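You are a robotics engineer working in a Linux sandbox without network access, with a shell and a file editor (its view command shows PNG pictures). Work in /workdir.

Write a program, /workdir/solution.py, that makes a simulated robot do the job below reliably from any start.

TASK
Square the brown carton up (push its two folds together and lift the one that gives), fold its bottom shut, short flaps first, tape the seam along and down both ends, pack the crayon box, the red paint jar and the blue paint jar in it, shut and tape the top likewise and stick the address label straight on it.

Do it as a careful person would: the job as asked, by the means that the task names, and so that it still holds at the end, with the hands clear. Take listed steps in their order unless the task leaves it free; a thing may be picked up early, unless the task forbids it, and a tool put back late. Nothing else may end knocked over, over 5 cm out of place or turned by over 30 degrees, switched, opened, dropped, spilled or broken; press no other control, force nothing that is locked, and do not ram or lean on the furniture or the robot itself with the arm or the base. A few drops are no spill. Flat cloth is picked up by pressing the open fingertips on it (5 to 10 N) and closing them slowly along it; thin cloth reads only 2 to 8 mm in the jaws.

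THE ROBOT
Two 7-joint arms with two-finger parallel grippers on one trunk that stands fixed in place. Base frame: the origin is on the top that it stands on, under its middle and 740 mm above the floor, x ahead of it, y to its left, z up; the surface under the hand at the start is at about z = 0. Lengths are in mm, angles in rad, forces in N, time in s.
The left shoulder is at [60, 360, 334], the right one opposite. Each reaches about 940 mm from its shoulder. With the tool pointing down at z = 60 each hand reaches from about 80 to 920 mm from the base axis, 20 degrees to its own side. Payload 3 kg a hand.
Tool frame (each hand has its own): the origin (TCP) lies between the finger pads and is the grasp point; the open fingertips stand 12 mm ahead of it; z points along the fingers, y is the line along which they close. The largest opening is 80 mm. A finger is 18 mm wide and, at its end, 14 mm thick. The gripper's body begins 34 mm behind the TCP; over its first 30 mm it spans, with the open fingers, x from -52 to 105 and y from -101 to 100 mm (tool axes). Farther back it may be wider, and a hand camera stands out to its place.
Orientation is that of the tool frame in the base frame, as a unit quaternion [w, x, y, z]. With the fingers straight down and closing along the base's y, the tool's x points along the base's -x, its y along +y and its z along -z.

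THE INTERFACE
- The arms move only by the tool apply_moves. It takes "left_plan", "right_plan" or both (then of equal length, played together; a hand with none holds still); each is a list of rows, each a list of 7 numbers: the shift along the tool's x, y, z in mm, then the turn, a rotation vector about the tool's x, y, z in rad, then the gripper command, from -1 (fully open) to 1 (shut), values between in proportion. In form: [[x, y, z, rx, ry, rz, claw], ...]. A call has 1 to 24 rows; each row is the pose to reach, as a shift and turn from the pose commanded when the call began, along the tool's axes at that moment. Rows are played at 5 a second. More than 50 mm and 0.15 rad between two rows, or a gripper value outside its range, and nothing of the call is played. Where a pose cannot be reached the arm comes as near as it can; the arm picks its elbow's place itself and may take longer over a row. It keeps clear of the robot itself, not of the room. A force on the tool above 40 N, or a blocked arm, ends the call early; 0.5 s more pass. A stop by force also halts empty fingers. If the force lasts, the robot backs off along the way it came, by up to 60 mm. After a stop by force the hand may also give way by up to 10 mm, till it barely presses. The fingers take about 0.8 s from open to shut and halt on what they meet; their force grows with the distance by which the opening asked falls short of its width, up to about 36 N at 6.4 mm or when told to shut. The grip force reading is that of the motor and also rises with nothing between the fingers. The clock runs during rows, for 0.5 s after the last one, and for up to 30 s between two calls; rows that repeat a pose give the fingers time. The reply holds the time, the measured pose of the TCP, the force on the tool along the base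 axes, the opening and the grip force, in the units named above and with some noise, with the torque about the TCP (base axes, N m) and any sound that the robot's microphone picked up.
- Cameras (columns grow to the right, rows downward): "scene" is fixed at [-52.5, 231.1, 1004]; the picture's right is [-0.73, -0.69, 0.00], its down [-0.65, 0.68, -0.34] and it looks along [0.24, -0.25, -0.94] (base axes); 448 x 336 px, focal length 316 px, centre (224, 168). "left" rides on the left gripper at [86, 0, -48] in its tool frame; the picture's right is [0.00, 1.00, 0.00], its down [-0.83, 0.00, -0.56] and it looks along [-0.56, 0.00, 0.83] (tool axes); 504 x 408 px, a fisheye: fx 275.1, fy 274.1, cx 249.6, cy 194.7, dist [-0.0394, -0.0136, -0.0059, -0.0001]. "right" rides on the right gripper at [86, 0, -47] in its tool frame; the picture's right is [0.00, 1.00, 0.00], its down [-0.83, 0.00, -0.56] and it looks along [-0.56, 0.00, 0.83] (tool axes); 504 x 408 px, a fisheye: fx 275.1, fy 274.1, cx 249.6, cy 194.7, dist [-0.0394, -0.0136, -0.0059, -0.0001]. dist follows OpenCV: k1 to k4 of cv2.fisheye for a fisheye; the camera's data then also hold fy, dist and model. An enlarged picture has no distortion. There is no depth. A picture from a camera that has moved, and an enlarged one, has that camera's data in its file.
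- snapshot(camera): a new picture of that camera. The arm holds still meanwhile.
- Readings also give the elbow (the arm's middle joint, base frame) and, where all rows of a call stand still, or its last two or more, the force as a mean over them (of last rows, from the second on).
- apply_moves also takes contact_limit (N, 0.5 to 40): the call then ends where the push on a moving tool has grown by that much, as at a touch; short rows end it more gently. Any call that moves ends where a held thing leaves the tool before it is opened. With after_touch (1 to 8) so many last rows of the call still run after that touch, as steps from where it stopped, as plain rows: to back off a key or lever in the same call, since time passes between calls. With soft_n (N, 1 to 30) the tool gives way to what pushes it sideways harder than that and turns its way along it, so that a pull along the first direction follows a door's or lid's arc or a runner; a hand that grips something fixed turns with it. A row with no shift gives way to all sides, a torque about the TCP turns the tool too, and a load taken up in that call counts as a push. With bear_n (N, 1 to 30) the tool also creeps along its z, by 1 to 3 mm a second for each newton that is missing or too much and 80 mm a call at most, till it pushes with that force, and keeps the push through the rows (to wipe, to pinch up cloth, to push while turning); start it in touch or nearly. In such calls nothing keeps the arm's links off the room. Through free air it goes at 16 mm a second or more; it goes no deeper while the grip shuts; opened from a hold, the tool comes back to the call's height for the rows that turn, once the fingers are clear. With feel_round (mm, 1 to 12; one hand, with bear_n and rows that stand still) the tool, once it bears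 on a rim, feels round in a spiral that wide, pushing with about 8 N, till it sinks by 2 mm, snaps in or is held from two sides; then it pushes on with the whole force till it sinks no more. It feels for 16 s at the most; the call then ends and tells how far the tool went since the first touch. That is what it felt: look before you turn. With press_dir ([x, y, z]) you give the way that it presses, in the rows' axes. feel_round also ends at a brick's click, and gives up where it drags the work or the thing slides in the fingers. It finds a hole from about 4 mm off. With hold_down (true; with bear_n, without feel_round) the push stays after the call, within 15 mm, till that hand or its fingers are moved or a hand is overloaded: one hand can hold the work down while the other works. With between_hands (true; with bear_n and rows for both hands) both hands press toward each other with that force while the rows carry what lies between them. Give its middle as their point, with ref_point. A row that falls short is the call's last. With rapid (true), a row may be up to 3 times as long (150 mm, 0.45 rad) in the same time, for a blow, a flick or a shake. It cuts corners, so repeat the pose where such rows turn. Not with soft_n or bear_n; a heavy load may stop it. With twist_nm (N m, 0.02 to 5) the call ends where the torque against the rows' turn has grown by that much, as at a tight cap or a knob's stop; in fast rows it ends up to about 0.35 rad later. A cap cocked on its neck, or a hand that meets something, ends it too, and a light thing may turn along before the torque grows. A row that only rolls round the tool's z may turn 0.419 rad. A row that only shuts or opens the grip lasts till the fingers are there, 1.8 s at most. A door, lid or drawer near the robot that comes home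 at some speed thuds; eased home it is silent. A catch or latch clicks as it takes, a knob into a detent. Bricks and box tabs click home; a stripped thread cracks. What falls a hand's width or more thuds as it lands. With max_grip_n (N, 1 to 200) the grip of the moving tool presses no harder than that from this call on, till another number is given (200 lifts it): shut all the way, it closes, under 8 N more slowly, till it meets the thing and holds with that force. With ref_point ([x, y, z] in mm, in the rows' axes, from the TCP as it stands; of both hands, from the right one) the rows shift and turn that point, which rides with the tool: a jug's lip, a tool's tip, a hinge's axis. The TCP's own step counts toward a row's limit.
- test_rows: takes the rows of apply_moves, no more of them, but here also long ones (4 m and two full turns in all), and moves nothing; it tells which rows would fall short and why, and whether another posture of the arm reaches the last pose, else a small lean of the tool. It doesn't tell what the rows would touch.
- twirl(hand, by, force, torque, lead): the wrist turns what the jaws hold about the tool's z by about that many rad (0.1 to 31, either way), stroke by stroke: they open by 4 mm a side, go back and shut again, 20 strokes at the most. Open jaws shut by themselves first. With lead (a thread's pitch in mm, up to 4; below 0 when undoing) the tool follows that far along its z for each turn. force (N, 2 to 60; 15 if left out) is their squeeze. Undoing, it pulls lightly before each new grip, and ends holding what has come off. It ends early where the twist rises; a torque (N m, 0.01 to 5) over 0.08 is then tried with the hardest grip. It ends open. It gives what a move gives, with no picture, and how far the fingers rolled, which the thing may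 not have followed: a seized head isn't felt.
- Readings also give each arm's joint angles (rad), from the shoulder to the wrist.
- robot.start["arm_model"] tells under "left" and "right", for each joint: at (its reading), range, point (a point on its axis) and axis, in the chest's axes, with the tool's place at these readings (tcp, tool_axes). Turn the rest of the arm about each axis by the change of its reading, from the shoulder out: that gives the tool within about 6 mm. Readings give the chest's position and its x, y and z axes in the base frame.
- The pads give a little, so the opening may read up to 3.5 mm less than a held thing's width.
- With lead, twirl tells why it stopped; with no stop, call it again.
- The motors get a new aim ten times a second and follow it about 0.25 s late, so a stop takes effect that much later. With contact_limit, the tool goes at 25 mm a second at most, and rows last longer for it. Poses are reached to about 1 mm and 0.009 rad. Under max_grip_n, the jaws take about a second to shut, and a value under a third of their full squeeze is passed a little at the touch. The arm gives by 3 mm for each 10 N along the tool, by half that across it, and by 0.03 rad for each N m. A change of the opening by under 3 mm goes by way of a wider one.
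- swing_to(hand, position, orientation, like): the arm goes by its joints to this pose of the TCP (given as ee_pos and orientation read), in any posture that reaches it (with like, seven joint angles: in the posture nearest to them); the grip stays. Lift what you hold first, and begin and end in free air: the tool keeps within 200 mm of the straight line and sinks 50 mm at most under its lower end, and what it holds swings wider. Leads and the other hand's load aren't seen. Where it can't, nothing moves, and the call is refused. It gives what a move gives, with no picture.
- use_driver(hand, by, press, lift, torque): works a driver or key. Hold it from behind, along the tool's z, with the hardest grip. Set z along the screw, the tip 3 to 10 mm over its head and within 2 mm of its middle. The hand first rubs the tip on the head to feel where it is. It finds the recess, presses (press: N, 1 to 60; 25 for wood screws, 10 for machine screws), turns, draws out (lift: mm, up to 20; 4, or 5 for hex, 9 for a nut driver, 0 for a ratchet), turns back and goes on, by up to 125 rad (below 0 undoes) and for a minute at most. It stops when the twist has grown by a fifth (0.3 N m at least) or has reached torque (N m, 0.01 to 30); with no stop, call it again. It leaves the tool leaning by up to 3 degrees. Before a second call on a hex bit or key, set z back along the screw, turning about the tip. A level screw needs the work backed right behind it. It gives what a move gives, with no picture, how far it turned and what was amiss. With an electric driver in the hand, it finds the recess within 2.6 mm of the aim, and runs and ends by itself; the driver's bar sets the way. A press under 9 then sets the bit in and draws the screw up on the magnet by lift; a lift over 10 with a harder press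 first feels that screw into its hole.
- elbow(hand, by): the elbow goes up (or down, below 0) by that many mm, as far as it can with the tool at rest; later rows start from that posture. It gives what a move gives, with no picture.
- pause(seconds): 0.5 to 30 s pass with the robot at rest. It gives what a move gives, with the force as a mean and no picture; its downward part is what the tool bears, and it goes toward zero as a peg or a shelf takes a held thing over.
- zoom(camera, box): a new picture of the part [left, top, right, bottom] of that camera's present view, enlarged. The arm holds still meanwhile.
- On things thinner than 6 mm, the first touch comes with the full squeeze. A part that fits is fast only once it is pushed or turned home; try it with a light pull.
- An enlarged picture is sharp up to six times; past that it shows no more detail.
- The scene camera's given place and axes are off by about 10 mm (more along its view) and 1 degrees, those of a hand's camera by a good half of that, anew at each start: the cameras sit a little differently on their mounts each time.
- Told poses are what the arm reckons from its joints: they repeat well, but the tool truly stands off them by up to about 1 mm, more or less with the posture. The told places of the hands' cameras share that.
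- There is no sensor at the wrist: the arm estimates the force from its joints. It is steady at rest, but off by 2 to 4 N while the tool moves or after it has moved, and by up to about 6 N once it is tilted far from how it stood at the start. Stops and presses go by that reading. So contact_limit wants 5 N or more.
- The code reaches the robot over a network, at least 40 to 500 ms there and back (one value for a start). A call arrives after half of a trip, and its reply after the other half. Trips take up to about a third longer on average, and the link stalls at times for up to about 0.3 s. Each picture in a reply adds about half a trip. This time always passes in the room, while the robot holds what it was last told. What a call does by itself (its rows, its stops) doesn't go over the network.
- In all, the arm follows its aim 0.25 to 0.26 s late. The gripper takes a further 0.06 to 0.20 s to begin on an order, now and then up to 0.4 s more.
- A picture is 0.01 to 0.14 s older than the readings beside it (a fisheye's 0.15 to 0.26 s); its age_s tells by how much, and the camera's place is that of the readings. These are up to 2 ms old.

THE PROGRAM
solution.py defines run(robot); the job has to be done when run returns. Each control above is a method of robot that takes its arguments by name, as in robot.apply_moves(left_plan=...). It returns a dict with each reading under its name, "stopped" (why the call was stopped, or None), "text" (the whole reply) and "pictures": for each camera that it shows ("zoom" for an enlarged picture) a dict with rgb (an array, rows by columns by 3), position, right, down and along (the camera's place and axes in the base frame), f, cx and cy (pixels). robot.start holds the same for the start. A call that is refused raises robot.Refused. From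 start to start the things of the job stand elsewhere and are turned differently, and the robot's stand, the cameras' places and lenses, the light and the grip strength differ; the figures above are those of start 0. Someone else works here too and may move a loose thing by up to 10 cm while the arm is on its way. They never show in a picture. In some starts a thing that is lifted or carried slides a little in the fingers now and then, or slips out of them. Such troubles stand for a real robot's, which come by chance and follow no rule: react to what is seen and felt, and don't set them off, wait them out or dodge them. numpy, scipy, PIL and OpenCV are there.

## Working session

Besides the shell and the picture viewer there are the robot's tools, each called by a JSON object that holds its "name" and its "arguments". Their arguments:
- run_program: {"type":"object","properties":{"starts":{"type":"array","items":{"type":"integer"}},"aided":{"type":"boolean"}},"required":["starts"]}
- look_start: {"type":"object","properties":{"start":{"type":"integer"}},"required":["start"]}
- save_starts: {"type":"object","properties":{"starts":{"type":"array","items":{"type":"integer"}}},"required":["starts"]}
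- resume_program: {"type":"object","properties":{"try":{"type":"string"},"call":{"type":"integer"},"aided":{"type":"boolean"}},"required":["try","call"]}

Start 0 reads:
t: 0.0
left_ee_pos: [511.0, 208.1, 272.1]
left_orientation: [0.0, -0.001, 1.0, 0.0]
left_ft_force: [0.0, 0.0, 0.0]
left_moment: [0.0, 0.0, 0.0]
left_grip_width: 80.2
left_finger_force: 0.0
left_joint angles: [0.044, -0.143, 0.278, 2.393, 0.051, 0.887, 0.288]
left_elbow: [92.9, 336.1, 658.1]
right_ee_pos: [482.3, -208.6, 277.2]
right_orientation: [-0.001, -0.001, 1.0, 0.001]
right_ft_force: [0.0, 0.0, 0.0]
right_moment: [0.0, 0.0, 0.0]
right_grip_width: 80.2
right_finger_force: 0.0
right_joint angles: [-0.257, -0.271, 0.59, 2.47, 0.192, 0.909, 0.195]
right_elbow: [54.1, -311.1, 657.0]
chest position: [-0.1, -0.0, 333.9]
chest axes: [[1.0, 0.0004, 0.0], [-0.0004, 1.0, 0.0], [0.0, 0.0, 1.0]]
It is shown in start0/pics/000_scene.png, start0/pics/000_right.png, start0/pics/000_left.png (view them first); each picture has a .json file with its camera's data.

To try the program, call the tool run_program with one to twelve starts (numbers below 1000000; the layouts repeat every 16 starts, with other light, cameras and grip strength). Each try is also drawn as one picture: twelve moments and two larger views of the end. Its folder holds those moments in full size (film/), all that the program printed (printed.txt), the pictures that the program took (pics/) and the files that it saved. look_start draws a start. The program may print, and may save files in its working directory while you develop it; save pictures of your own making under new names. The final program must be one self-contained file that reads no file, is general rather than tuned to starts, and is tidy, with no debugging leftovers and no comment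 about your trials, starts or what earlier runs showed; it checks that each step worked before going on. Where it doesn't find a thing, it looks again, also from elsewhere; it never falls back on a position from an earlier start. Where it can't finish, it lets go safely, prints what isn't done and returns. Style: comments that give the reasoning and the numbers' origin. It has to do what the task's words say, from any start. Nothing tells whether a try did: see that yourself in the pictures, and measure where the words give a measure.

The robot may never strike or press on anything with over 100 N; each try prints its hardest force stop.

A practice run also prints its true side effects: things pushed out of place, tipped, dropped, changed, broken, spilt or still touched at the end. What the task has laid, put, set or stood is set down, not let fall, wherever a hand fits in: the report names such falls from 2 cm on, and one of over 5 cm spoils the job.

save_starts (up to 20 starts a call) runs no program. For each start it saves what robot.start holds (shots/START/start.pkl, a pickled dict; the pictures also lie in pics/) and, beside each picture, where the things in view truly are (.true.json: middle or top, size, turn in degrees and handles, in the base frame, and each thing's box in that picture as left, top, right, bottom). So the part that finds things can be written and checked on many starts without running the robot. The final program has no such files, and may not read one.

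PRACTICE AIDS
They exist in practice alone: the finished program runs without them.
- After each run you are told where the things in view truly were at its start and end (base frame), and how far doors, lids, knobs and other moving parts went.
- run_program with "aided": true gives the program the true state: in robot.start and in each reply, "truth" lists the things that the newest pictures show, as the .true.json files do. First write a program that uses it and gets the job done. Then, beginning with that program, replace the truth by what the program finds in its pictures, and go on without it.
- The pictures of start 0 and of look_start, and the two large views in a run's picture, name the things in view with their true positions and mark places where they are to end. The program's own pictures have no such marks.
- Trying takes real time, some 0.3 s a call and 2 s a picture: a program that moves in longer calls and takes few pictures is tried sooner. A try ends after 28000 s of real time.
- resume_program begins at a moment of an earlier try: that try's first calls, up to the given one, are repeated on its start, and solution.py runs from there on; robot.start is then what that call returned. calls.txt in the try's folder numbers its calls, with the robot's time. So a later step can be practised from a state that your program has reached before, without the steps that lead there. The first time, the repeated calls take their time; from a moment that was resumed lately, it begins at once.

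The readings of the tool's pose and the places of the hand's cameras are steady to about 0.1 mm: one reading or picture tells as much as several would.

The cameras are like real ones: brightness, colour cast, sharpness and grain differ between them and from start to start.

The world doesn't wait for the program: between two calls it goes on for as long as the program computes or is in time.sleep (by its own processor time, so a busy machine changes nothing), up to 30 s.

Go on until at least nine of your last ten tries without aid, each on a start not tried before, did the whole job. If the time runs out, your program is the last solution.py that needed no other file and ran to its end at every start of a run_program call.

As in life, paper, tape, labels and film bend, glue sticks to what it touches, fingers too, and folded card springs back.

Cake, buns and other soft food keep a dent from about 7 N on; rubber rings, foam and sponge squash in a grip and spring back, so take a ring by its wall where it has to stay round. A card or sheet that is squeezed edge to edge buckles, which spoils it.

```bash
cd /workdir; ls -laR . | head -50; cat start0/pics/*.json; nproc; free -g; python3 -V
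```

```text
.:
total 16
drwxr-xr-x  4 agent agent 4096 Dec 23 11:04 .
drwxr-xr-x 22 root  root  4096 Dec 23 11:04 ..
drwxr-xr-x  2 agent agent 4096 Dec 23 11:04 pics
drwxr-xr-x  3 agent agent 4096 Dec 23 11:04 start0

./pics:
total 8
drwxr-xr-x 2 agent agent 4096 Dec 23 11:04 .
drwxr-xr-x 4 agent agent 4096 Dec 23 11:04 ..

./start0:
total 12
drwxr-xr-x 3 agent agent 4096 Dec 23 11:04 .
drwxr-xr-x 4 agent agent 4096 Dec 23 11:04 ..
drwxr-xr-x 2 agent agent 4096 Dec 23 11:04 pics

./start0/pics:
total 824
drwxr-xr-x 2 agent agent   4096 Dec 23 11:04 .
drwxr-xr-x 3 agent agent   4096 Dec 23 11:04 ..
-rw-r--r-- 1 agent agent    271 Jan  1  1970 000_left.json
-rw-r--r-- 1 agent agent 275601 Jan  1  1970 000_left.png
-rw-r--r-- 1 agent agent    269 Jan  1  1970 000_right.json
-rw-r--r-- 1 agent agent 276058 Jan  1  1970 000_right.png
-rw-r--r-- 1 agent agent    197 Jan  1  1970 000_scene.json
-rw-r--r-- 1 agent agent 263905 Jan  1  1970 000_scene.png
{"position": [425.3, 207.9, 319.7], "right": [-0.0019, 1.0, 0.0004], "down": [0.8266, 0.0013, 0.5627], "along": [0.5627, 0.0014, -0.8266], "f": 275.1, "cx": 249.6, "cy": 194.7, "fy": 274.1, "dist": [-0.0394, -0.0136, -0.0059, -0.0001], "model": "fisheye", "age_s": 0.189}{"position": [397.6, -208.7, 323.8], "right": [-0.0023, 1.0, 0.0018], "down": [0.8271, 0.001, 0.562], "along": [0.562, 0.0027, -0.8271], "f": 275.1, "cx": 249.6, "cy": 194.7, "fy": 274.1, "dist": [-0.0394, -0.0136, -0.0059, -0.0001], "model": "fisheye", "age_s": 0.231}{"position": [-52.5, 231.1, 1004.0], "right": [-0.7256, -0.6881, 0.0], "down": [-0.6463, 0.6815, -0.3433], "along": [0.2362, -0.2491, -0.9392], "f": 315.6, "cx": 224.0, "cy": 168.0, "age_s": 0.085}2
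               total        used        free      shared  buff/cache   available
Mem:               3           0           3           0           0           3
Swap:              0           0           0
Python 3.13.15
```

View /workdir/start0/pics/000_scene.png

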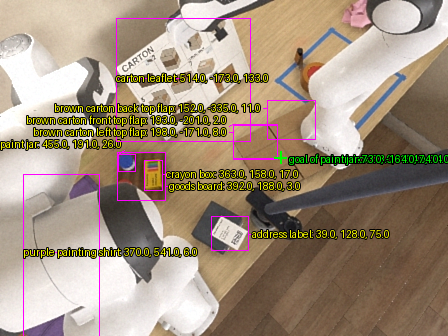

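View /workdir/start0/pics/000_right.png

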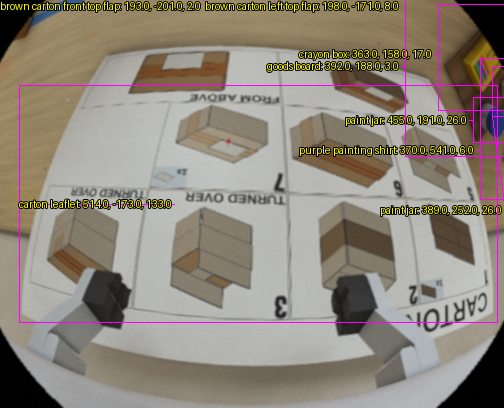

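View /workdir/start0/pics/000_left.png

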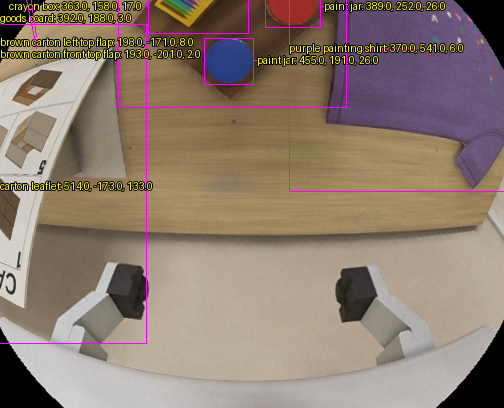

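{"name": "save_starts", "arguments": {"starts": [0,1,2,3,4,5,6,7,8,9,10,11,12,13,14,15]}}

```text
shots/0: start.pkl, pics/000_scene.true.json, pics/000_right.true.json, pics/000_left.true.json
shots/1: start.pkl, pics/000_scene.true.json, pics/000_right.true.json, pics/000_left.true.json
shots/2: start.pkl, pics/000_scene.true.json, pics/000_right.true.json, pics/000_left.true.json
shots/3: start.pkl, pics/000_scene.true.json, pics/000_right.true.json, pics/000_left.true.json
shots/4: start.pkl, pics/000_scene.true.json, pics/000_right.true.json, pics/000_left.true.json
shots/5: start.pkl, pics/000_scene.true.json, pics/000_right.true.json, pics/000_left.true.json
shots/6: start.pkl, pics/000_scene.true.json, pics/000_right.true.json, pics/000_left.true.json
shots/7: start.pkl, pics/000_scene.true.json, pics/000_right.true.json, pics/000_left.true.json
shots/8: start.pkl, pics/000_scene.true.json, pics/000_right.true.json, pics/000_left.true.json
shots/9: start.pkl, pics/000_scene.true.json, pics/000_right.true.json, pics/000_left.true.json
shots/10: start.pkl, pics/000_scene.true.json, pics/000_right.true.json, pics/000_left.true.json
shots/11: start.pkl, pics/000_scene.true.json, pics/000_right.true.json, pics/000_left.true.json
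shots/12: start.pkl, pics/000_scene.true.json, pics/000_right.true.json, pics/000_left.true.json
shots/13: start.pkl, pics/000_scene.true.json, pics/000_right.true.json, pics/000_left.true.json
shots/14: start.pkl, pics/000_scene.true.json, pics/000_right.true.json, pics/000_left.true.json
shots/15: start.pkl, pics/000_scene.true.json, pics/000_right.true.json, pics/000_left.true.json
```

{"name": "look_start", "arguments": {"start": 1}}

```text
t: 0.0
left_ee_pos: [552.7, 0.2, 329.0]
left_orientation: [0.0, -0.001, 1.0, 0.0]
left_ft_force: [0.0, 0.0, 0.0]
left_moment: [0.0, 0.0, 0.0]
left_grip_width: 80.1
left_finger_force: 0.0
left_joint angles: [0.536, 0.19, 0.103, 1.833, -0.021, 1.121, 0.648]
left_elbow: [176.1, 280.8, 629.0]
right_ee_pos: [507.8, -466.7, 336.6]
right_orientation: [0.0, 0.0, 1.0, 0.0]
right_ft_force: [0.0, 0.0, 0.0]
right_moment: [0.0, 0.0, 0.0]
right_grip_width: 80.1
right_finger_force: 0.1
right_joint angles: [-0.232, -0.264, -0.002, 2.349, 0.0, 1.056, -0.234]
right_elbow: [56.8, -358.8, 661.0]
chest position: [-0.3, -0.1, 334.0]
chest axes: [[1.0, 0.0004, 0.0], [-0.0004, 1.0, 0.0], [0.0, 0.0, 1.0]]
pictures: runs/002_start1/pics/000_scene.png, runs/002_start1/pics/000_right.png, runs/002_start1/pics/000_left.png
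```

```bash
cd /workdir; ls -R shots/0; for f in shots/0/pics/*.true.json; do echo $f; python3 -c "
import json,sys
d=json.load(open('$f'))
if isinstance(d,list):
  for x in d: print(x)
else: print(json.dumps(d))
"; done; python3 -c "
import pickle
d=pickle.load(open('shots/0/start.pkl','rb'))
for k,v in d.items():
    if k!='pictures': print(k,':',v)
print({k:{kk:(vv if kk!='rgb' else vv.shape) for kk,vv in v.items()} for k,v in d['pictures'].items()})
"; pip list 2>/dev/null
```

```text
shots/0:
pics
start.pkl

shots/0/pics:
000_left.json
000_left.png
000_left.true.json
000_right.json
000_right.png
000_right.true.json
000_scene.json
000_scene.png
000_scene.true.json
shots/0/pics/000_left.true.json
{"time_s": 0.0, "things": [{"name": "crayon box", "centre": [363.0, 158.0, 17.0], "size": [95.0, 52.0, 22.0], "yaw": -40.0, "tilt": 0, "foot_top_z": [6.0, 28.0], "box": [148, -56, 248, 33]}, {"name": "brown carton inside", "top": [73.0, -164.0, 74.0], "size": [188.0, 128.0], "yaw": -107.0}, {"name": "paint jar", "centre": [389.0, 252.0, 26.0], "size": [48.0, 48.0, 40.0], "yaw": -43.0, "tilt": 0, "foot_top_z": [6.0, 46.0], "box": [265, -19, 320, 27]}, {"name": "paint jar", "centre": [455.0, 191.0, 26.0], "size": [48.0, 48.0, 40.0], "yaw": -43.0, "tilt": 0, "foot_top_z": [6.0, 46.0], "box": [204, 38, 253, 84]}, {"name": "address label", "centre": [39.0, 128.0, 75.0], "size": [62.0, 90.0, 0.0], "yaw": -76.0, "tilt": 0, "foot_top_z": [74.0, 76.0]}, {"name": "carton leaflet", "centre": [514.0, -173.0, 133.0], "size": [420.0, 193.0, 265.0], "yaw": -93.0, "tilt": 0, "foot_top_z": [0.0, 265.0], "box": [-26, 24, 146, 343]}, {"name": "goods board", "centre": [392.0, 188.0, 3.0], "size": [170.0, 160.0, 6.0], "yaw": -43.0, "tilt": 0, "foot_top_z": [0.0, 6.0], "box": [118, -67, 346, 107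]}, {"name": "brown carton left top flap", "centre": [198.0, -171.0, 8.0], "handles": [[224.0, -179.0, 8.0]], "moves": "turns", "axis": [0.3, 0.95, -0.03], "pivot": [164.0, -160.0, 8.0], "now": 0.0, "shut_open": [90.0, 0.0], "box": [29, -26, 44, -11]}, {"name": "brown carton front top flap", "centre": [193.0, -201.0, 2.0], "handles": [[219.0, -209.0, 2.0]], "moves": "turns", "axis": [-0.3, -0.96, 0.0], "pivot": [159.0, -190.0, 2.0], "now": 0.0, "shut_open": [90.0, 0.0], "box": [25, -29, 48, -6]}, {"name": "brown carton back top flap", "centre": [152.0, -335.0, 11.0], "handles": [[178.0, -343.0, 11.0]], "moves": "turns", "axis": [0.3, 0.96, 0.0], "pivot": [117.0, -324.0, 11.0], "now": 0.0, "shut_open": [90.0, 0.0]}, {"name": "purple painting shirt", "centre": [370.0, 541.0, 6.0], "corners": [[118.0, 655.0, 8.0], [203.0, 310.0, 8.0], [536.0, 310.0, 3.0], [621.0, 655.0, 3.0]], "top_z": 13.0, "own_corners": [[203.0, 310.0, 8.0], [536.0, 310.0, 3.0], [621.0, 655.0, 3.0], [118.0, 655.0, 8.0]], "lies_open": 1.0, "neck": [370.0, 744.0, 6.0], "box": [289, -87, 535, 191]}]}
shots/0/pics/000_right.true.json
{"time_s": 0.0, "things": [{"name": "crayon box", "centre": [363.0, 158.0, 17.0], "size": [95.0, 52.0, 22.0], "yaw": -40.0, "tilt": 0, "foot_top_z": [6.0, 28.0], "box": [438, 4, 517, 110]}, {"name": "brown carton inside", "top": [73.0, -164.0, 74.0], "size": [188.0, 128.0], "yaw": -107.0}, {"name": "paint jar", "centre": [389.0, 252.0, 26.0], "size": [48.0, 48.0, 40.0], "yaw": -43.0, "tilt": 0, "foot_top_z": [6.0, 46.0], "box": [492, 66, 526, 116]}, {"name": "paint jar", "centre": [455.0, 191.0, 26.0], "size": [48.0, 48.0, 40.0], "yaw": -43.0, "tilt": 0, "foot_top_z": [6.0, 46.0], "box": [473, 97, 508, 142]}, {"name": "address label", "centre": [39.0, 128.0, 75.0], "size": [62.0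, 90.0, 0.0], "yaw": -76.0, "tilt": 0, "foot_top_z": [74.0, 76.0]}, {"name": "carton leaflet", "centre": [514.0, -173.0, 133.0], "size": [420.0, 193.0, 265.0], "yaw": -93.0, "tilt": 0, "foot_top_z": [0.0, 265.0], "box": [19, 85, 497, 322]}, {"name": "goods board", "centre": [392.0, 188.0, 3.0], "size": [170.0, 160.0, 6.0], "yaw": -43.0, "tilt": 0, "foot_top_z": [0.0, 6.0], "box": [405, -26, 528, 156]}, {"name": "brown carton left top flap", "centre": [198.0, -171.0, 8.0], "handles": [[224.0, -179.0, 8.0]], "moves": "turns", "axis": [0.3, 0.95, -0.03], "pivot": [164.0, -160.0, 8.0], "now": 0.0, "shut_open": [90.0, 0.0], "box": [205, -88, 343, -59]}, {"name": "brown carton front top flap", "centre": [193.0, -201.0, 2.0], "handles": [[219.0, -209.0, 2.0]], "moves": "turns", "axis": [-0.3, -0.96, 0.0], "pivot": [159.0, -190.0, 2.0], "now": 0.0, "shut_open": [90.0, 0.0], "box": [177, -85, 322, -60]}, {"name": "brown carton back top flap", "centre": [152.0, -335.0, 11.0], "handles": [[178.0, -343.0, 11.0]], "moves": "turns", "axis": [0.3, 0.96, 0.0], "pivot": [117.0, -324.0, 11.0], "now": 0.0, "shut_open": [90.0, 0.0]}, {"name": "purple painting shirt", "centre": [370.0, 541.0, 6.0], "corners": [[118.0, 655.0, 8.0], [203.0, 310.0, 8.0], [536.0, 310.0, 3.0], [621.0, 655.0, 3.0]], "top_z": 13.0, "own_corners": [[203.0, 310.0, 8.0], [536.0, 310.0, 3.0], [621.0, 655.0, 3.0], [118.0, 655.0, 8.0]], "lies_open": 1.0, "neck": [370.0, 744.0, 6.0], "box": [480, 58, 535, 199]}]}
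shots/0/pics/000_scene.true.json
{"time_s": 0.0, "things": [{"name": "crayon box", "centre": [363.0, 158.0, 17.0], "size": [95.0, 52.0, 22.0], "yaw": -40.0, "tilt": 0, "foot_top_z": [6.0, 28.0], "box": [144, 160, 162, 190]}, {"name": "brown carton inside", "top": [73.0, -164.0, 74.0], "size": [188.0, 128.0], "yaw": -107.0}, {"name": "paint jar", "centre": [389.0, 252.0, 26.0], "size": [48.0, 48.0, 40.0], "yaw": -43.0, "tilt": 0, "foot_top_z": [6.0, 46.0]}, {"name": "paint jar", "centre": [455.0, 191.0, 26.0], "size": [48.0, 48.0, 40.0], "yaw": -43.0, "tilt": 0, "foot_top_z": [6.0, 46.0], "box": [118, 154, 135, 171]}, {"name": "address label", "centre": [39.0, 128.0, 75.0], "size": [62.0, 90.0, 0.0], "yaw": -76.0, "tilt": 0, "foot_top_z": [74.0, 76.0], "box": [211, 216, 248, 250]}, {"name": "carton leaflet", "centre": [514.0, -173.0, 133.0], "size": [420.0, 193.0, 265.0], "yaw": -93.0, "tilt": 0, "foot_top_z": [0.0, 265.0], "box": [116, 18, 250, 141]}, {"name": "goods board", "centre": [392.0, 188.0, 3.0], "size": [170.0, 160.0, 6.0], "yaw": -43.0, "tilt": 0, "foot_top_z": [0.0, 6.0], "box": [117, 152, 165, 200]}, {"name": "brown carton left top flap", "centre": [198.0, -171.0, 8.0], "handles": [[224.0, -179.0, 8.0]], "moves": "turns", "axis": [0.3, 0.95, -0.03], "pivot": [164.0, -160.0, 8.0], "now": 0.0, "shut_open": [90.0, 0.0], "box": [233, 125, 277, 159]}, {"name": "brown carton front top flap", "centre": [193.0, -201.0, 2.0], "handles": [[219.0, -209.0, 2.0]], "moves": "turns", "axis": [-0.3, -0.96, 0.0], "pivot": [159.0, -190.0, 2.0], "now": 0.0, "shut_open": [90.0, 0.0], "box": [233, 124, 277, 158]}, {"name": "brown carton back top flap", "centre": [152.0, -335.0, 11.0], "handles": [[178.0, -343.0, 11.0]], "moves": "turns", "axis": [0.3, 0.96, 0.0], "pivot": [117.0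, -324.0, 11.0], "now": 0.0, "shut_open": [90.0, 0.0], "box": [267, 100, 315, 139]}, {"name": "purple painting shirt", "centre": [370.0, 541.0, 6.0], "corners": [[118.0, 655.0, 8.0], [203.0, 310.0, 8.0], [536.0, 310.0, 3.0], [621.0, 655.0, 3.0]], "top_z": 13.0, "own_corners": [[203.0, 310.0, 8.0], [536.0, 310.0, 3.0], [621.0, 655.0, 3.0], [118.0, 655.0, 8.0]], "lies_open": 1.0, "neck": [370.0, 744.0, 6.0], "box": [23, 174, 99, 336]}]}
stopped : None
text : t: 0.0
left_ee_pos: [511.0, 208.1, 272.1]
left_orientation: [0.0, -0.001, 1.0, 0.0]
left_ft_force: [0.0, 0.0, 0.0]
left_moment: [0.0, 0.0, 0.0]
left_grip_width: 80.2
left_finger_force: 0.0
left_joint angles: [0.044, -0.143, 0.278, 2.393, 0.051, 0.887, 0.288]
left_elbow: [92.9, 336.1, 658.1]
right_ee_pos: [482.3, -208.6, 277.2]
right_orientation: [-0.001, -0.001, 1.0, 0.001]
right_ft_force: [0.0, 0.0, 0.0]
right_moment: [0.0, 0.0, 0.0]
right_grip_width: 80.2
right_finger_force: 0.0
right_joint angles: [-0.257, -0.271, 0.59, 2.47, 0.192, 0.909, 0.195]
right_elbow: [54.1, -311.1, 657.0]
chest position: [-0.1, -0.0, 333.9]
chest axes: [[1.0, 0.0004, 0.0], [-0.0004, 1.0, 0.0], [0.0, 0.0, 1.0]]
t : 0.0
left_ee_pos : [511.0, 208.1, 272.1]
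left_orientation : [0.0, -0.001, 1.0, 0.0]
left_ft_force : [0.0, 0.0, 0.0]
left_moment : [0.0, 0.0, 0.0]
left_grip_width : 80.2
left_finger_force : 0.0
left_joint angles : [0.044, -0.143, 0.278, 2.393, 0.051, 0.887, 0.288]
left_elbow : [92.9, 336.1, 658.1]
right_ee_pos : [482.3, -208.6, 277.2]
right_orientation : [-0.001, -0.001, 1.0, 0.001]
right_ft_force : [0.0, 0.0, 0.0]
right_moment : [0.0, 0.0, 0.0]
right_grip_width : 80.2
right_finger_force : 0.0
right_joint angles : [-0.257, -0.271, 0.59, 2.47, 0.192, 0.909, 0.195]
right_elbow : [54.1, -311.1, 657.0]
chest position : [-0.1, -0.0, 333.9]
chest axes : [[1.0, 0.0004, 0.0], [-0.0004, 1.0, 0.0], [0.0, 0.0, 1.0]]
arm_model : {'left': {'at': [0.04451, -0.14242, 0.27751, 2.39302, 0.05027, 0.88645, 0.28815], 'range': [[-2.86234, 2.86234], [-1.72788, 1.72788], [-2.86234, 2.86234], [0.10472, 3.03687], [-2.86234, 2.86234], [-0.57596, 3.12414], [-3.64774, 2.07694]], 'point': [[60.0, 360.0, 0.0], [60.0, 360.0, 0.0], [15.2, 362.0, 312.8], [92.6, 335.9, 324.1], [426.7, 232.8, 145.1], [426.7, 232.8, 145.1], [511.1, 207.9, 38.1]], 'axis': [[0.0, 0.0, -1.0], [0.0445, 0.999, 0.0], [0.1418, -0.0063, -0.9899], [0.3137, 0.9487, 0.0389], [-0.7429, 0.2197, 0.6324], [0.2835, 0.959, -0.0001], [0.0002, 0.0, 1.0]], 'slides': [False, False, False, False, False, False, False], 'tcp': [511.0, 207.9, -61.9], 'tool_axes': [[-1.0, -0.0007, 0.0002], [-0.0007, 1.0, 0.0], [-0.0002, 0.0, -1.0]]}, 'right': {'at': [-0.25604, -0.27122, 0.58922, 2.46982, 0.19199, 0.90862, 0.196], 'range': [[-2.86234, 2.86234], [-1.72788, 1.72788], [-2.86234, 2.86234], [0.10472, 3.03687], [-2.86234, 2.86234], [-0.57596, 3.12414], [-3.64774, 2.07694]], 'point': [[60.0, -360.0, 0.0], [60.0, -360.0, 0.0], [-21.9, -338.6, 304.5], [53.6, -310.9, 322.9], [396.2, -226.3, 150.4], [396.2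, -226.3, 150.4], [482.3, -208.9, 43.3]], 'axis': [[0.0, 0.0, 1.0], [0.2533, 0.9674, 0.0], [-0.2592, 0.0679, 0.9634], [-0.3073, 0.9399, -0.1489], [0.7727, 0.1551, -0.6155], [-0.1957, 0.9807, 0.0015], [-0.0012, 0.0013, -1.0]], 'slides': [False, False, False, False, False, False, False], 'tcp': [482.2, -208.8, -56.7], 'tool_axes': [[-1.0, -0.001, 0.0012], [-0.001, 1.0, 0.0013], [-0.0012, 0.0013, -1.0]]}}
{'scene': {'position': array([ -52.5,  231.1, 1004. ]), 'right': array([-0.7256, -0.6881,  0.    ]), 'down': array([-0.6463,  0.6815, -0.3433]), 'along': array([ 0.2362, -0.2491, -0.9392]), 'f': 315.6, 'cx': 224.0, 'cy': 168.0, 'age_s': 0.085, 'rgb': (336, 448, 3)}, 'right': {'position': array([ 397.6, -208.7,  323.8]), 'right': array([-0.0023,  1.    ,  0.0018]), 'down': array([0.8271, 0.001 , 0.562 ]), 'along': array([ 0.562 ,  0.0027, -0.8271]), 'f': 275.1, 'cx': 249.6, 'cy': 194.7, 'fy': 274.1, 'dist': array([-0.0394, -0.0136, -0.0059, -0.0001]), 'model': 'fisheye', 'age_s': 0.231, 'rgb': (408, 504, 3)}, 'left': {'position': array([425.3, 207.9, 319.7]), 'right': array([-1.9e-03,  1.0e+00,  4.0e-04]), 'down': array([0.8266, 0.0013, 0.5627]), 'along': array([ 0.5627,  0.0014, -0.8266]), 'f': 275.1, 'cx': 249.6, 'cy': 194.7, 'fy': 274.1, 'dist': array([-0.0394, -0.0136, -0.0059, -0.0001]), 'model': 'fisheye', 'age_s': 0.189, 'rgb': (408, 504, 3)}}
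```

```bash
cd /workdir; mkdir -p v; python3 -c "
import pickle,numpy as np,cv2
ims=[]
for s in range(16):
    d=pickle.load(open(f'shots/{s}/start.pkl','rb'))
    im=d['pictures']['scene']['rgb'].copy()
    cv2.putText(im,str(s),(5,20),0,0.7,(255,255,0),2)
    ims.append(im)
cv2.imwrite('v/all.png',np.vstack([np.hstack(ims[i*4:i*4+4]) for i in range(4)])[:,:,::-1])
cv2.imwrite('v/s0.png',cv2.resize(ims[0],None,fx=3,fy=3,interpolation=cv2.INTER_CUBIC)[:,:,::-1])
"
```

```text
(no output)
```

View /workdir/v/all.png

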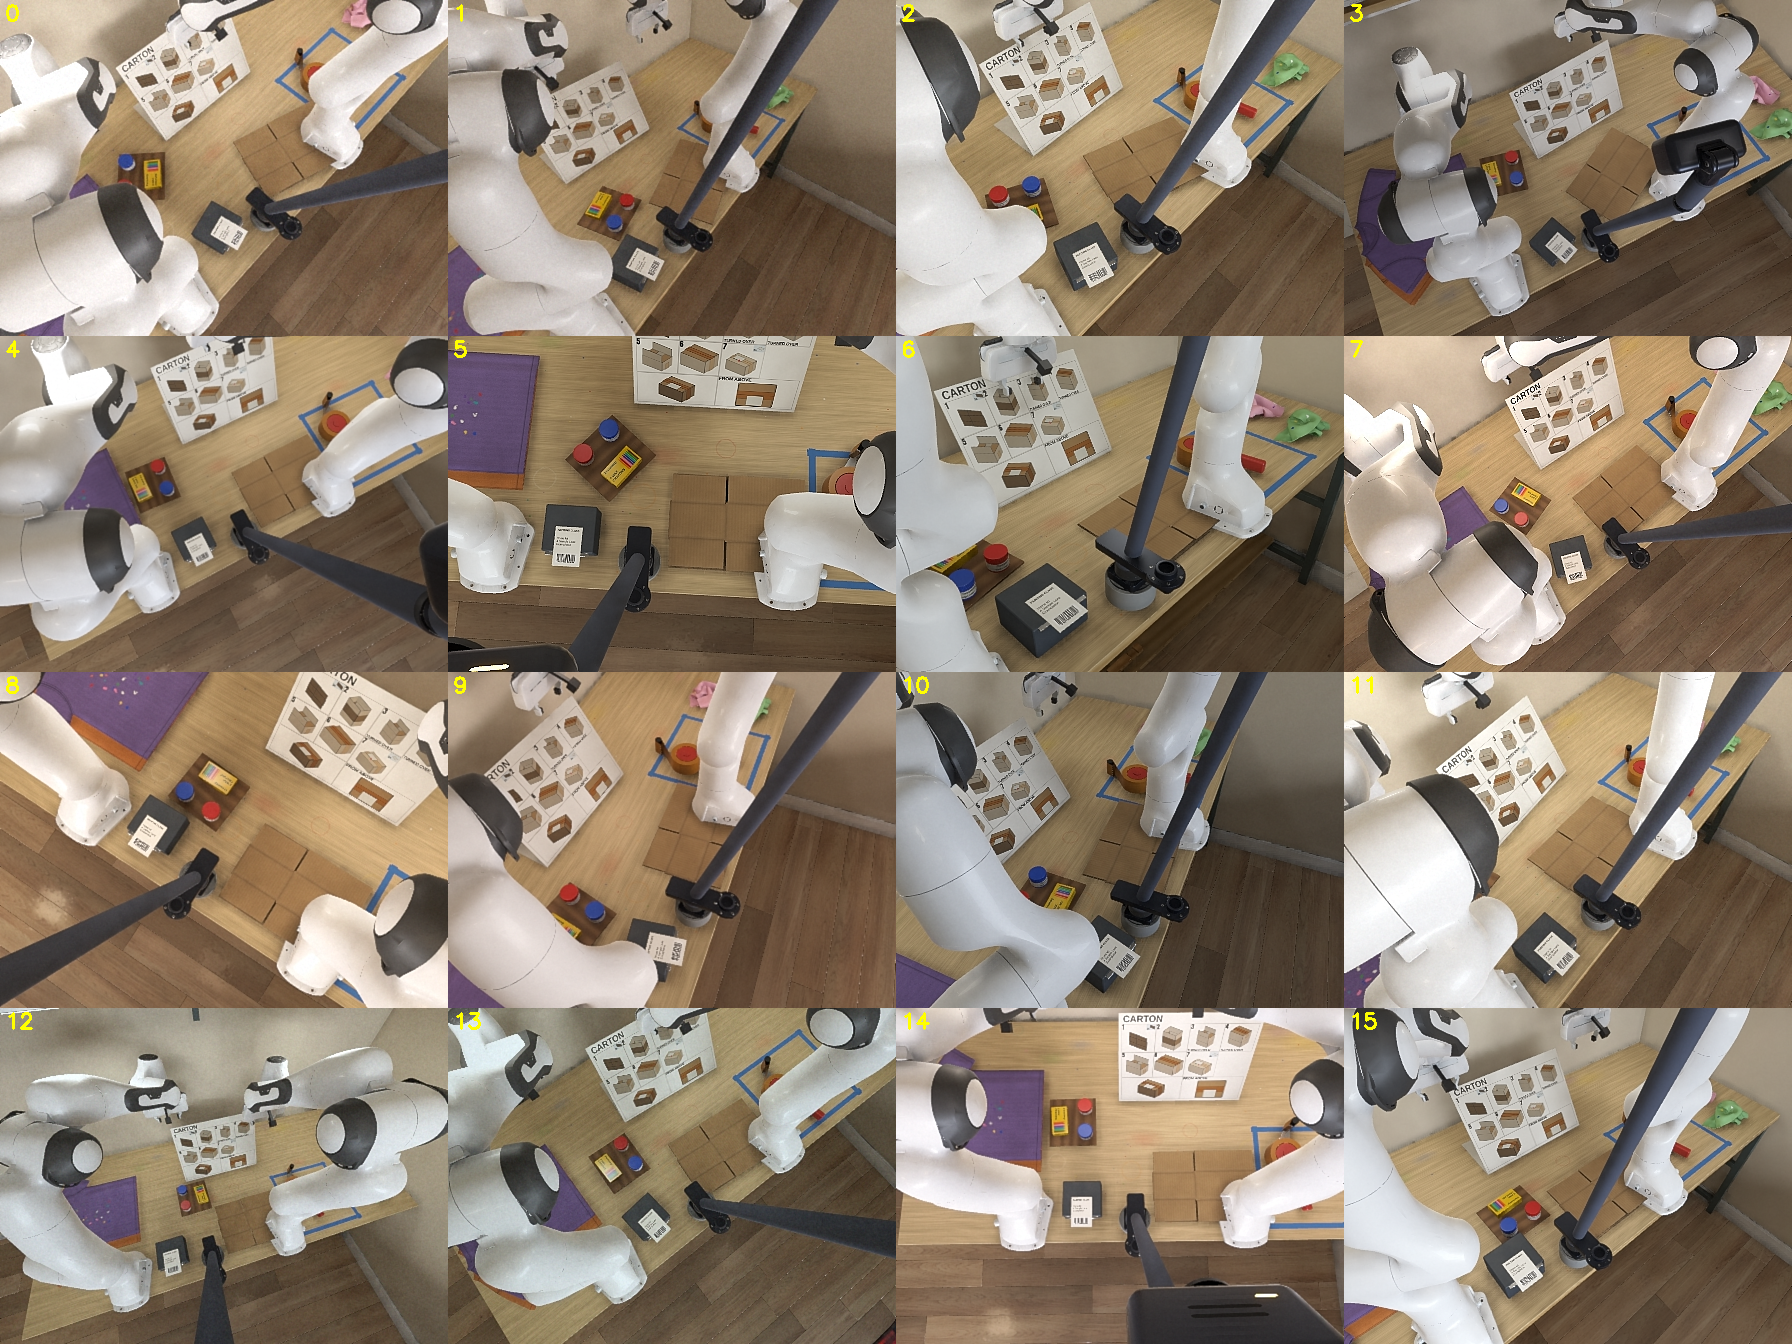

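View /workdir/v/s0.png

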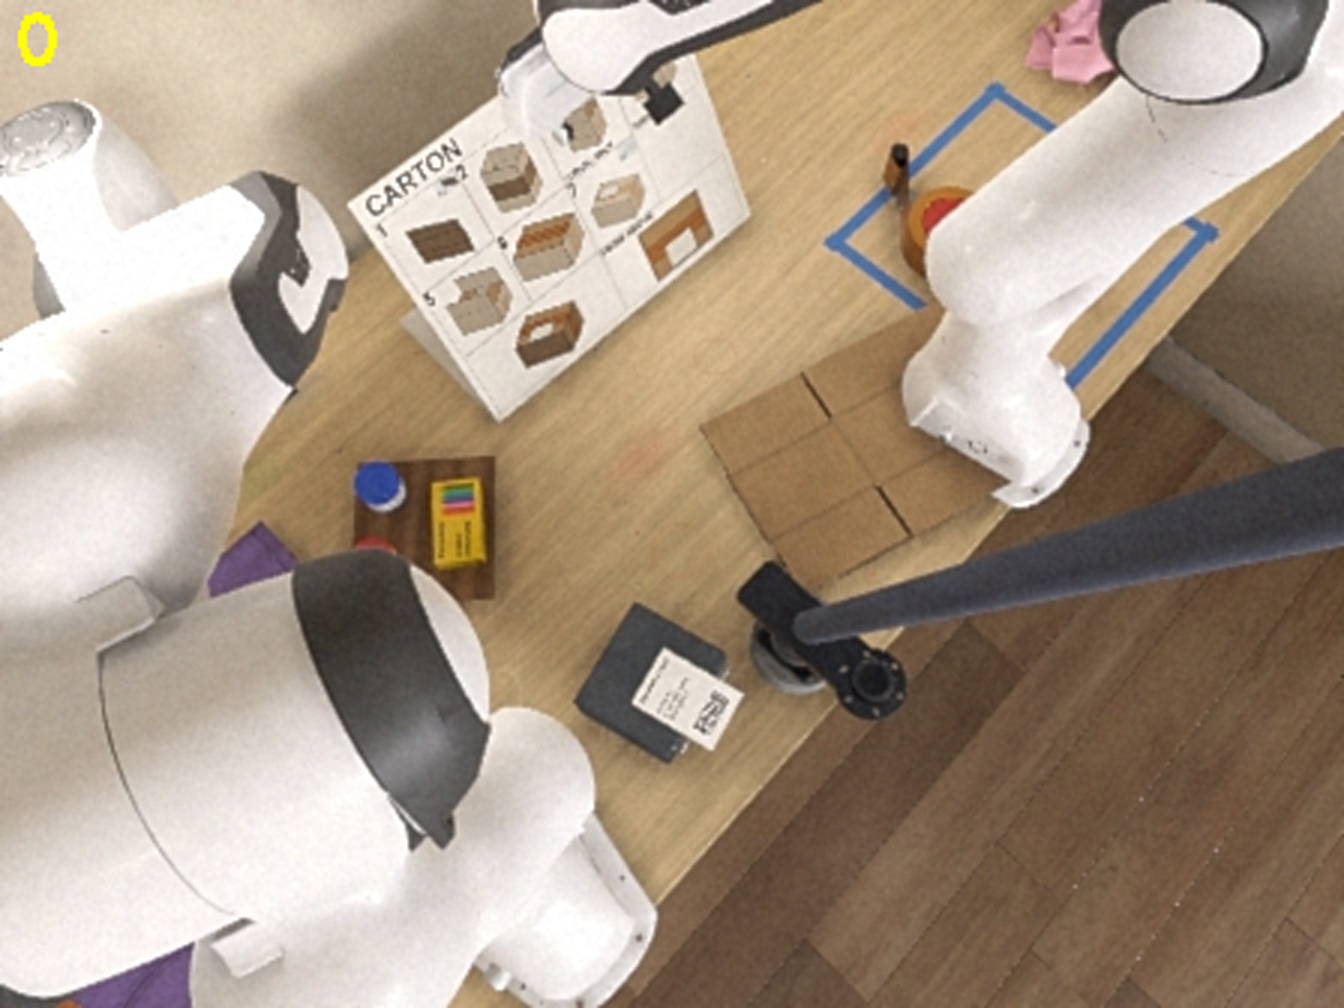

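```bash
cd /workdir; cat > tr.py <<'E'
import json,glob,sys
def truth(s):
    out=[]
    for f in sorted(glob.glob(f'shots/{s}/pics/*.true.json')):
        for t in json.load(open(f))['things']:
            t=dict(t); t.pop('box',None)
            if t not in out: out.append(t)
    return out
if __name__=='__main__':
    names=set()
    for s in range(16): names|={t['name'] for t in truth(s)}
    for n in sorted(names):
        if 'shirt' in n or 'rag' in n or 'cloth' in n or 'flap' in n: print(n); continue
        print(n)
        for s in range(16):
            for t in truth(s):
                if t['name']==n: print('  ',s,' '.join(f'{k}={v}' for k,v in t.items() if k not in('name','tilt','foot_top_z')).replace('.0',''))
E
python3 tr.py; python3 -c "
from tr import *
for s in (3,9):
  for t in truth(s):
    if 'flap' in t['name'] or 'tape' in t['name']: print(t)
"; python3 -c "import mujoco" ; python3 -c "import scipy,cv2,numpy;print(scipy.__version__,cv2.__version__,numpy.__version__)"; python3 -c "import matplotlib"; which gcc g++ cc
```

```text
address label
   0 centre=[39, 128, 75] size=[62, 90, 0] yaw=-76
   1 centre=[8, 148, 75] size=[62, 90, 0] yaw=-77
   2 centre=[6, 157, 75] size=[62, 90, 0] yaw=-106
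   3 centre=[8, 129, 75] size=[62, 90, 0] yaw=-68
   4 centre=[22, 165, 75] size=[62, 90, 0] yaw=-90
   5 centre=[22, 165, 75] size=[62, 90, 0] yaw=-90
   6 centre=[22, 165, 75] size=[62, 90, 0] yaw=-90
   7 centre=[27, 177, 75] size=[62, 90, 0] yaw=-113
   8 centre=[22, 165, 75] size=[62, 90, 0] yaw=-90
   9 centre=[22, 148, 75] size=[62, 90, 0] yaw=-81
   10 centre=[7, 149, 75] size=[62, 90, 0] yaw=-105
   11 centre=[-2, 175, 75] size=[62, 90, 0] yaw=-91
   12 centre=[22, 165, 75] size=[62, 90, 0] yaw=-90
   13 centre=[41, 169, 75] size=[62, 90, 0] yaw=-84
   14 centre=[22, 165, 75] size=[62, 90, 0] yaw=-90
   15 centre=[22, 165, 75] size=[62, 90, 0] yaw=-90
brown carton
   6 centre=[111, -165, 2] size=[200, 96, 4] yaw=-90
   11 centre=[161, -103, 2] size=[200, 96, 4] yaw=-89
brown carton back top flap
brown carton front top flap
brown carton inside
   0 top=[73, -164, 74] size=[188, 128] yaw=-107
   2 top=[123, -125, 74] size=[188, 128] yaw=-106
   3 top=[111, -147, 74] size=[188, 128] yaw=-61
   4 top=[68, -165, 74] size=[188, 128] yaw=-90
   5 top=[68, -165, 74] size=[188, 128] yaw=-90
   6 top=[68, -165, 74] size=[188, 128] yaw=-90
   7 top=[81, -87, 74] size=[188, 128] yaw=-88
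   8 top=[68, -165, 74] size=[188, 128] yaw=-90
   9 top=[31, -180, 74] size=[188, 128] yaw=-87
   10 top=[50, -184, 74] size=[188, 128] yaw=-86
   11 top=[119, -104, 74] size=[188, 128] yaw=-89
   12 top=[68, -165, 74] size=[188, 128] yaw=-90
   13 top=[85, -130, 74] size=[188, 128] yaw=-95
   14 top=[68, -165, 74] size=[188, 128] yaw=-90
brown carton left top flap
brown carton right top flap
carton leaflet
   0 centre=[514, -173, 133] size=[420, 193, 265] yaw=-93
   1 centre=[526, -138, 133] size=[420, 193, 265] yaw=-97
   2 centre=[516, -170, 133] size=[420, 193, 265] yaw=-86
   3 centre=[497, -146, 133] size=[420, 193, 265] yaw=-82
   4 centre=[510, -165, 133] size=[420, 193, 265] yaw=-90
   5 centre=[510, -165, 133] size=[420, 193, 265] yaw=-90
   6 centre=[510, -165, 133] size=[420, 193, 265] yaw=-90
   7 centre=[492, -173, 133] size=[420, 193, 265] yaw=-92
   8 centre=[510, -165, 133] size=[420, 193, 265] yaw=-90
   9 centre=[512, -188, 133] size=[420, 193, 265] yaw=-96
   10 centre=[514, -176, 133] size=[420, 193, 265] yaw=-97
   11 centre=[506, -164, 133] size=[420, 193, 265] yaw=-82
   12 centre=[510, -165, 133] size=[420, 193, 265] yaw=-90
   13 centre=[499, -191, 133] size=[420, 193, 265] yaw=-95
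   14 centre=[510, -165, 133] size=[420, 193, 265] yaw=-90
   15 centre=[510, -165, 133] size=[420, 193, 265] yaw=-90
crayon box
   0 centre=[363, 158, 17] size=[95, 52, 22] yaw=-40
   1 centre=[285, 76, 17] size=[95, 52, 22] yaw=109
   2 centre=[245, 188, 17] size=[95, 52, 22] yaw=-111
   3 centre=[386, 235, 17] size=[95, 52, 22] yaw=171
   4 centre=[325, 256, 17] size=[95, 52, 22] yaw=179
   5 centre=[235, 63, 17] size=[95, 52, 22] yaw=-37
   6 centre=[321, 199, 17] size=[95, 52, 22] yaw=103
   7 centre=[348, 145, 17] size=[95, 52, 22] yaw=21
   8 centre=[263, 108, 17] size=[95, 52, 22] yaw=88
   9 centre=[299, 187, 17] size=[95, 52, 22] yaw=170
   10 centre=[214, 38, 17] size=[95, 52, 22] yaw=-86
   11 centre=[376, 143, 17] size=[95, 52, 22] yaw=12
   12 centre=[311, -17, 17] size=[95, 52, 22] yaw=4
   13 centre=[308, 177, 17] size=[95, 52, 22] yaw=-179
   14 centre=[337, 247, 17] size=[95, 52, 22] yaw=-176
   15 centre=[265, 70, 17] size=[95, 52, 22] yaw=95
goods board
   0 centre=[392, 188, 3] size=[170, 160, 6] yaw=-43
   2 centre=[283, 171, 3] size=[170, 160, 6] yaw=-114
   3 centre=[377, 194, 3] size=[170, 160, 6] yaw=168
   4 centre=[322, 214, 3] size=[170, 160, 6] yaw=176
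   5 centre=[262, 95, 3] size=[170, 160, 6] yaw=-40
   6 centre=[280, 192, 3] size=[170, 160, 6] yaw=100
   7 centre=[335, 184, 3] size=[170, 160, 6] yaw=18
   8 centre=[221, 111, 3] size=[170, 160, 6] yaw=85
   11 centre=[369, 184, 3] size=[170, 160, 6] yaw=9
   12 centre=[310, 25, 3] size=[170, 160, 6] yaw=1
   13 centre=[306, 135, 3] size=[170, 160, 6] yaw=178
   14 centre=[338, 205, 3] size=[170, 160, 6] yaw=-179
   15 centre=[223, 68, 3] size=[170, 160, 6] yaw=92
orange painting shirt
paint jar
   0 centre=[389, 252, 26] size=[48, 48, 40] yaw=-43
   0 centre=[455, 191, 26] size=[48, 48, 40] yaw=-43
   1 centre=[214, 9, 26] size=[48, 48, 40] yaw=106
   1 centre=[189, 96, 26] size=[48, 48, 40] yaw=106
   2 centre=[343, 194, 26] size=[48, 48, 40] yaw=-114
   2 centre=[306, 112, 26] size=[48, 48, 40] yaw=-114
   3 centre=[412, 141, 26] size=[48, 48, 40] yaw=168
   3 centre=[324, 160, 26] size=[48, 48, 40] yaw=168
   4 centre=[364, 166, 26] size=[48, 48, 40] yaw=176
   4 centre=[274, 172, 26] size=[48, 48, 40] yaw=176
   5 centre=[257, 159, 26] size=[48, 48, 40] yaw=-40
   5 centre=[325, 100, 26] size=[48, 48, 40] yaw=-40
   6 centre=[243, 140, 26] size=[48, 48, 40] yaw=100
   6 centre=[228, 229, 26] size=[48, 48, 40] yaw=100
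   7 centre=[278, 213, 26] size=[48, 48, 40] yaw=18
   7 centre=[364, 241, 26] size=[48, 48, 40] yaw=18
   8 centre=[173, 70, 26] size=[48, 48, 40] yaw=85
   8 centre=[180, 160, 26] size=[48, 48, 40] yaw=85
   9 centre=[324, 92, 26] size=[48, 48, 40] yaw=167
   9 centre=[236, 112, 26] size=[48, 48, 40] yaw=167
   10 centre=[300, 84, 26] size=[48, 48, 40] yaw=-89
   10 centre=[301, -6, 26] size=[48, 48, 40] yaw=-89
   11 centre=[318, 222, 26] size=[48, 48, 40] yaw=9
   11 centre=[407, 235, 26] size=[48, 48, 40] yaw=9
   12 centre=[264, 69, 26] size=[48, 48, 40] yaw=1
   12 centre=[354, 71, 26] size=[48, 48, 40] yaw=1
   13 centre=[350, 89, 26] size=[48, 48, 40] yaw=178
   13 centre=[260, 92, 26] size=[48, 48, 40] yaw=178
   14 centre=[384, 161, 26] size=[48, 48, 40] yaw=-179
   14 centre=[294, 159, 26] size=[48, 48, 40] yaw=-179
   15 centre=[180, 21, 26] size=[48, 48, 40] yaw=92
   15 centre=[176, 111, 26] size=[48, 48, 40] yaw=92
purple painting shirt
red tape gun
   1 centre=[165, -541, 29] size=[307, 125, 58] yaw=13 handles=[[78, -580, 29]]
   5 centre=[170, -515, 29] size=[307, 125, 58] yaw=10 handles=[[81, -548, 29]]
   8 centre=[170, -515, 29] size=[307, 125, 58] yaw=10 handles=[[81, -548, 29]]
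   10 centre=[172, -545, 29] size=[307, 125, 58] yaw=16 handles=[[87, -586, 29]]
   12 centre=[170, -515, 29] size=[307, 125, 58] yaw=10 handles=[[81, -548, 29]]
   15 centre=[170, -515, 29] size=[307, 125, 58] yaw=10 handles=[[81, -548, 29]]
{'name': 'brown carton right top flap', 'centre': [300.0, -238.0, 4.0], 'handles': [[324.0, -224.0, 4.0]], 'moves': 'turns', 'axis': [0.48, -0.88, 0.03], 'pivot': [268.0, -255.0, 4.0], 'now': -0.0, 'shut_open': [90.0, 0.0]}
{'name': 'brown carton back top flap', 'centre': [289.0, -209.0, 11.0], 'handles': [[313.0, -196.0, 11.0]], 'moves': 'turns', 'axis': [-0.48, 0.88, 0.0], 'pivot': [257.0, -227.0, 11.0], 'now': 0.0, 'shut_open': [90.0, 0.0]}
1.16.1 4.12.0 2.3.5Traceback (most recent call last):
  File "<string>", line 1, in <module>
    import matplotlib
ModuleNotFoundError: No module named 'matplotlib'
which: no gcc in (/usr/local/sbin:/usr/local/bin:/usr/sbin:/usr/bin:/sbin:/bin)
which: no g++ in (/usr/local/sbin:/usr/local/bin:/usr/sbin:/usr/bin:/sbin:/bin)
which: no cc in (/usr/local/sbin:/usr/local/bin:/usr/sbin:/usr/bin:/sbin:/bin)
```

```bash
cd /workdir; mkdir -p src; cat > src/base0.py <<'E'
import numpy as np, cv2, pickle, time, os
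from scipy.spatial.transform import Rotation as Rot
np.set_printoptions(precision=1,suppress=True,linewidth=160)
A=lambda *v: np.array(v,float)
def unit(v): v=np.asarray(v,float); return v/np.linalg.norm(v)
def q2R(q): return Rot.from_quat([q[1],q[2],q[3],q[0]]).as_matrix()
def R2q(R): q=Rot.from_matrix(R).as_quat(); return [float(q[3]),float(q[0]),float(q[1]),float(q[2])]
def frame(z,x=None,y=None):
    z=unit(z)
    if x is not None:
        y=unit(np.cross(z,x)); x=np.cross(y,z)
    else:
        x=unit(np.cross(y,z)); y=np.cross(z,x)
    return np.array([x,y,z]).T
def campose(pos,target,right):
    al=unit(np.array(target,float)-pos); dn=unit(np.cross(al,right)); rt=np.cross(dn,al)
    C=np.array([rt,dn,al]).T
    Ct=np.array([[0,1,0],[-0.827,0,-0.562],[-0.562,0,0.827]]).T
    R=Rot.from_matrix(C@Ct.T).as_matrix()
    return np.array(pos,float)-R@A(86,0,-48),R
E
cat src/base0.py > solution.py; cat >> solution.py <<'E'
def run(robot):
    print(os.getcwd(), os.listdir('.'))
    print([m for m in dir(robot) if not m.startswith('_')])
    def look(h,pos,tg,right,zoom=None):
        p,R=campose(A(*pos),tg,right)
        try:
            r=robot.swing_to(hand=h,position=list(map(float,p)),orientation=R2q(R))
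        except robot.Refused as e:
            print('refused',pos,e); return
        print(pos,p,r['t'],r['stopped'],r[h+'_joint angles'])
        r=robot.snapshot(camera=h)
        for z in zoom or []:
            r=robot.zoom(camera=h,box=z)
            print({k:(v if k!='rgb' else v.shape) for k,v in r['pictures']['zoom'].items()})
    r=robot.apply_moves(left_plan=[[0,0,-40*i,0,0,0,-1] for i in (1,2,3)],right_plan=[[0,0,-40*i,0,0,0,-1] for i in (1,2,3)])
    print(r['text'],r['pictures'].keys())
    look('right',(230,-170,400),(510,-170,130),(0,1,0),[[110,40,390,270]])
    look('right',(200,-150,400),(110,-200,0),(0,1,0))
    look('right',(300,-150,250),(110,-250,0),(0,1,0),[[130,100,370,290]])
    look('right',(330,-330,200),(170,-330,0),(0,1,0),[[130,100,370,290]])
    look('right',(330,-500,300),(170,-540,0),(0,1,0),[[130,100,370,290]])
    look('right',(200,-560,330),(170,-540,0),(0,1,0),[[130,100,370,290]])
    look('left',(250,150,400),(100,100,0),(0,1,0))
    look('left',(150,150,250),(40,128,70),(0,1,0),[[130,100,370,290]])
    r=robot.snapshot(camera='scene')
    r=robot.zoom(camera='scene',box=[180,180,310,270])
E
```

```text
(no output)
```

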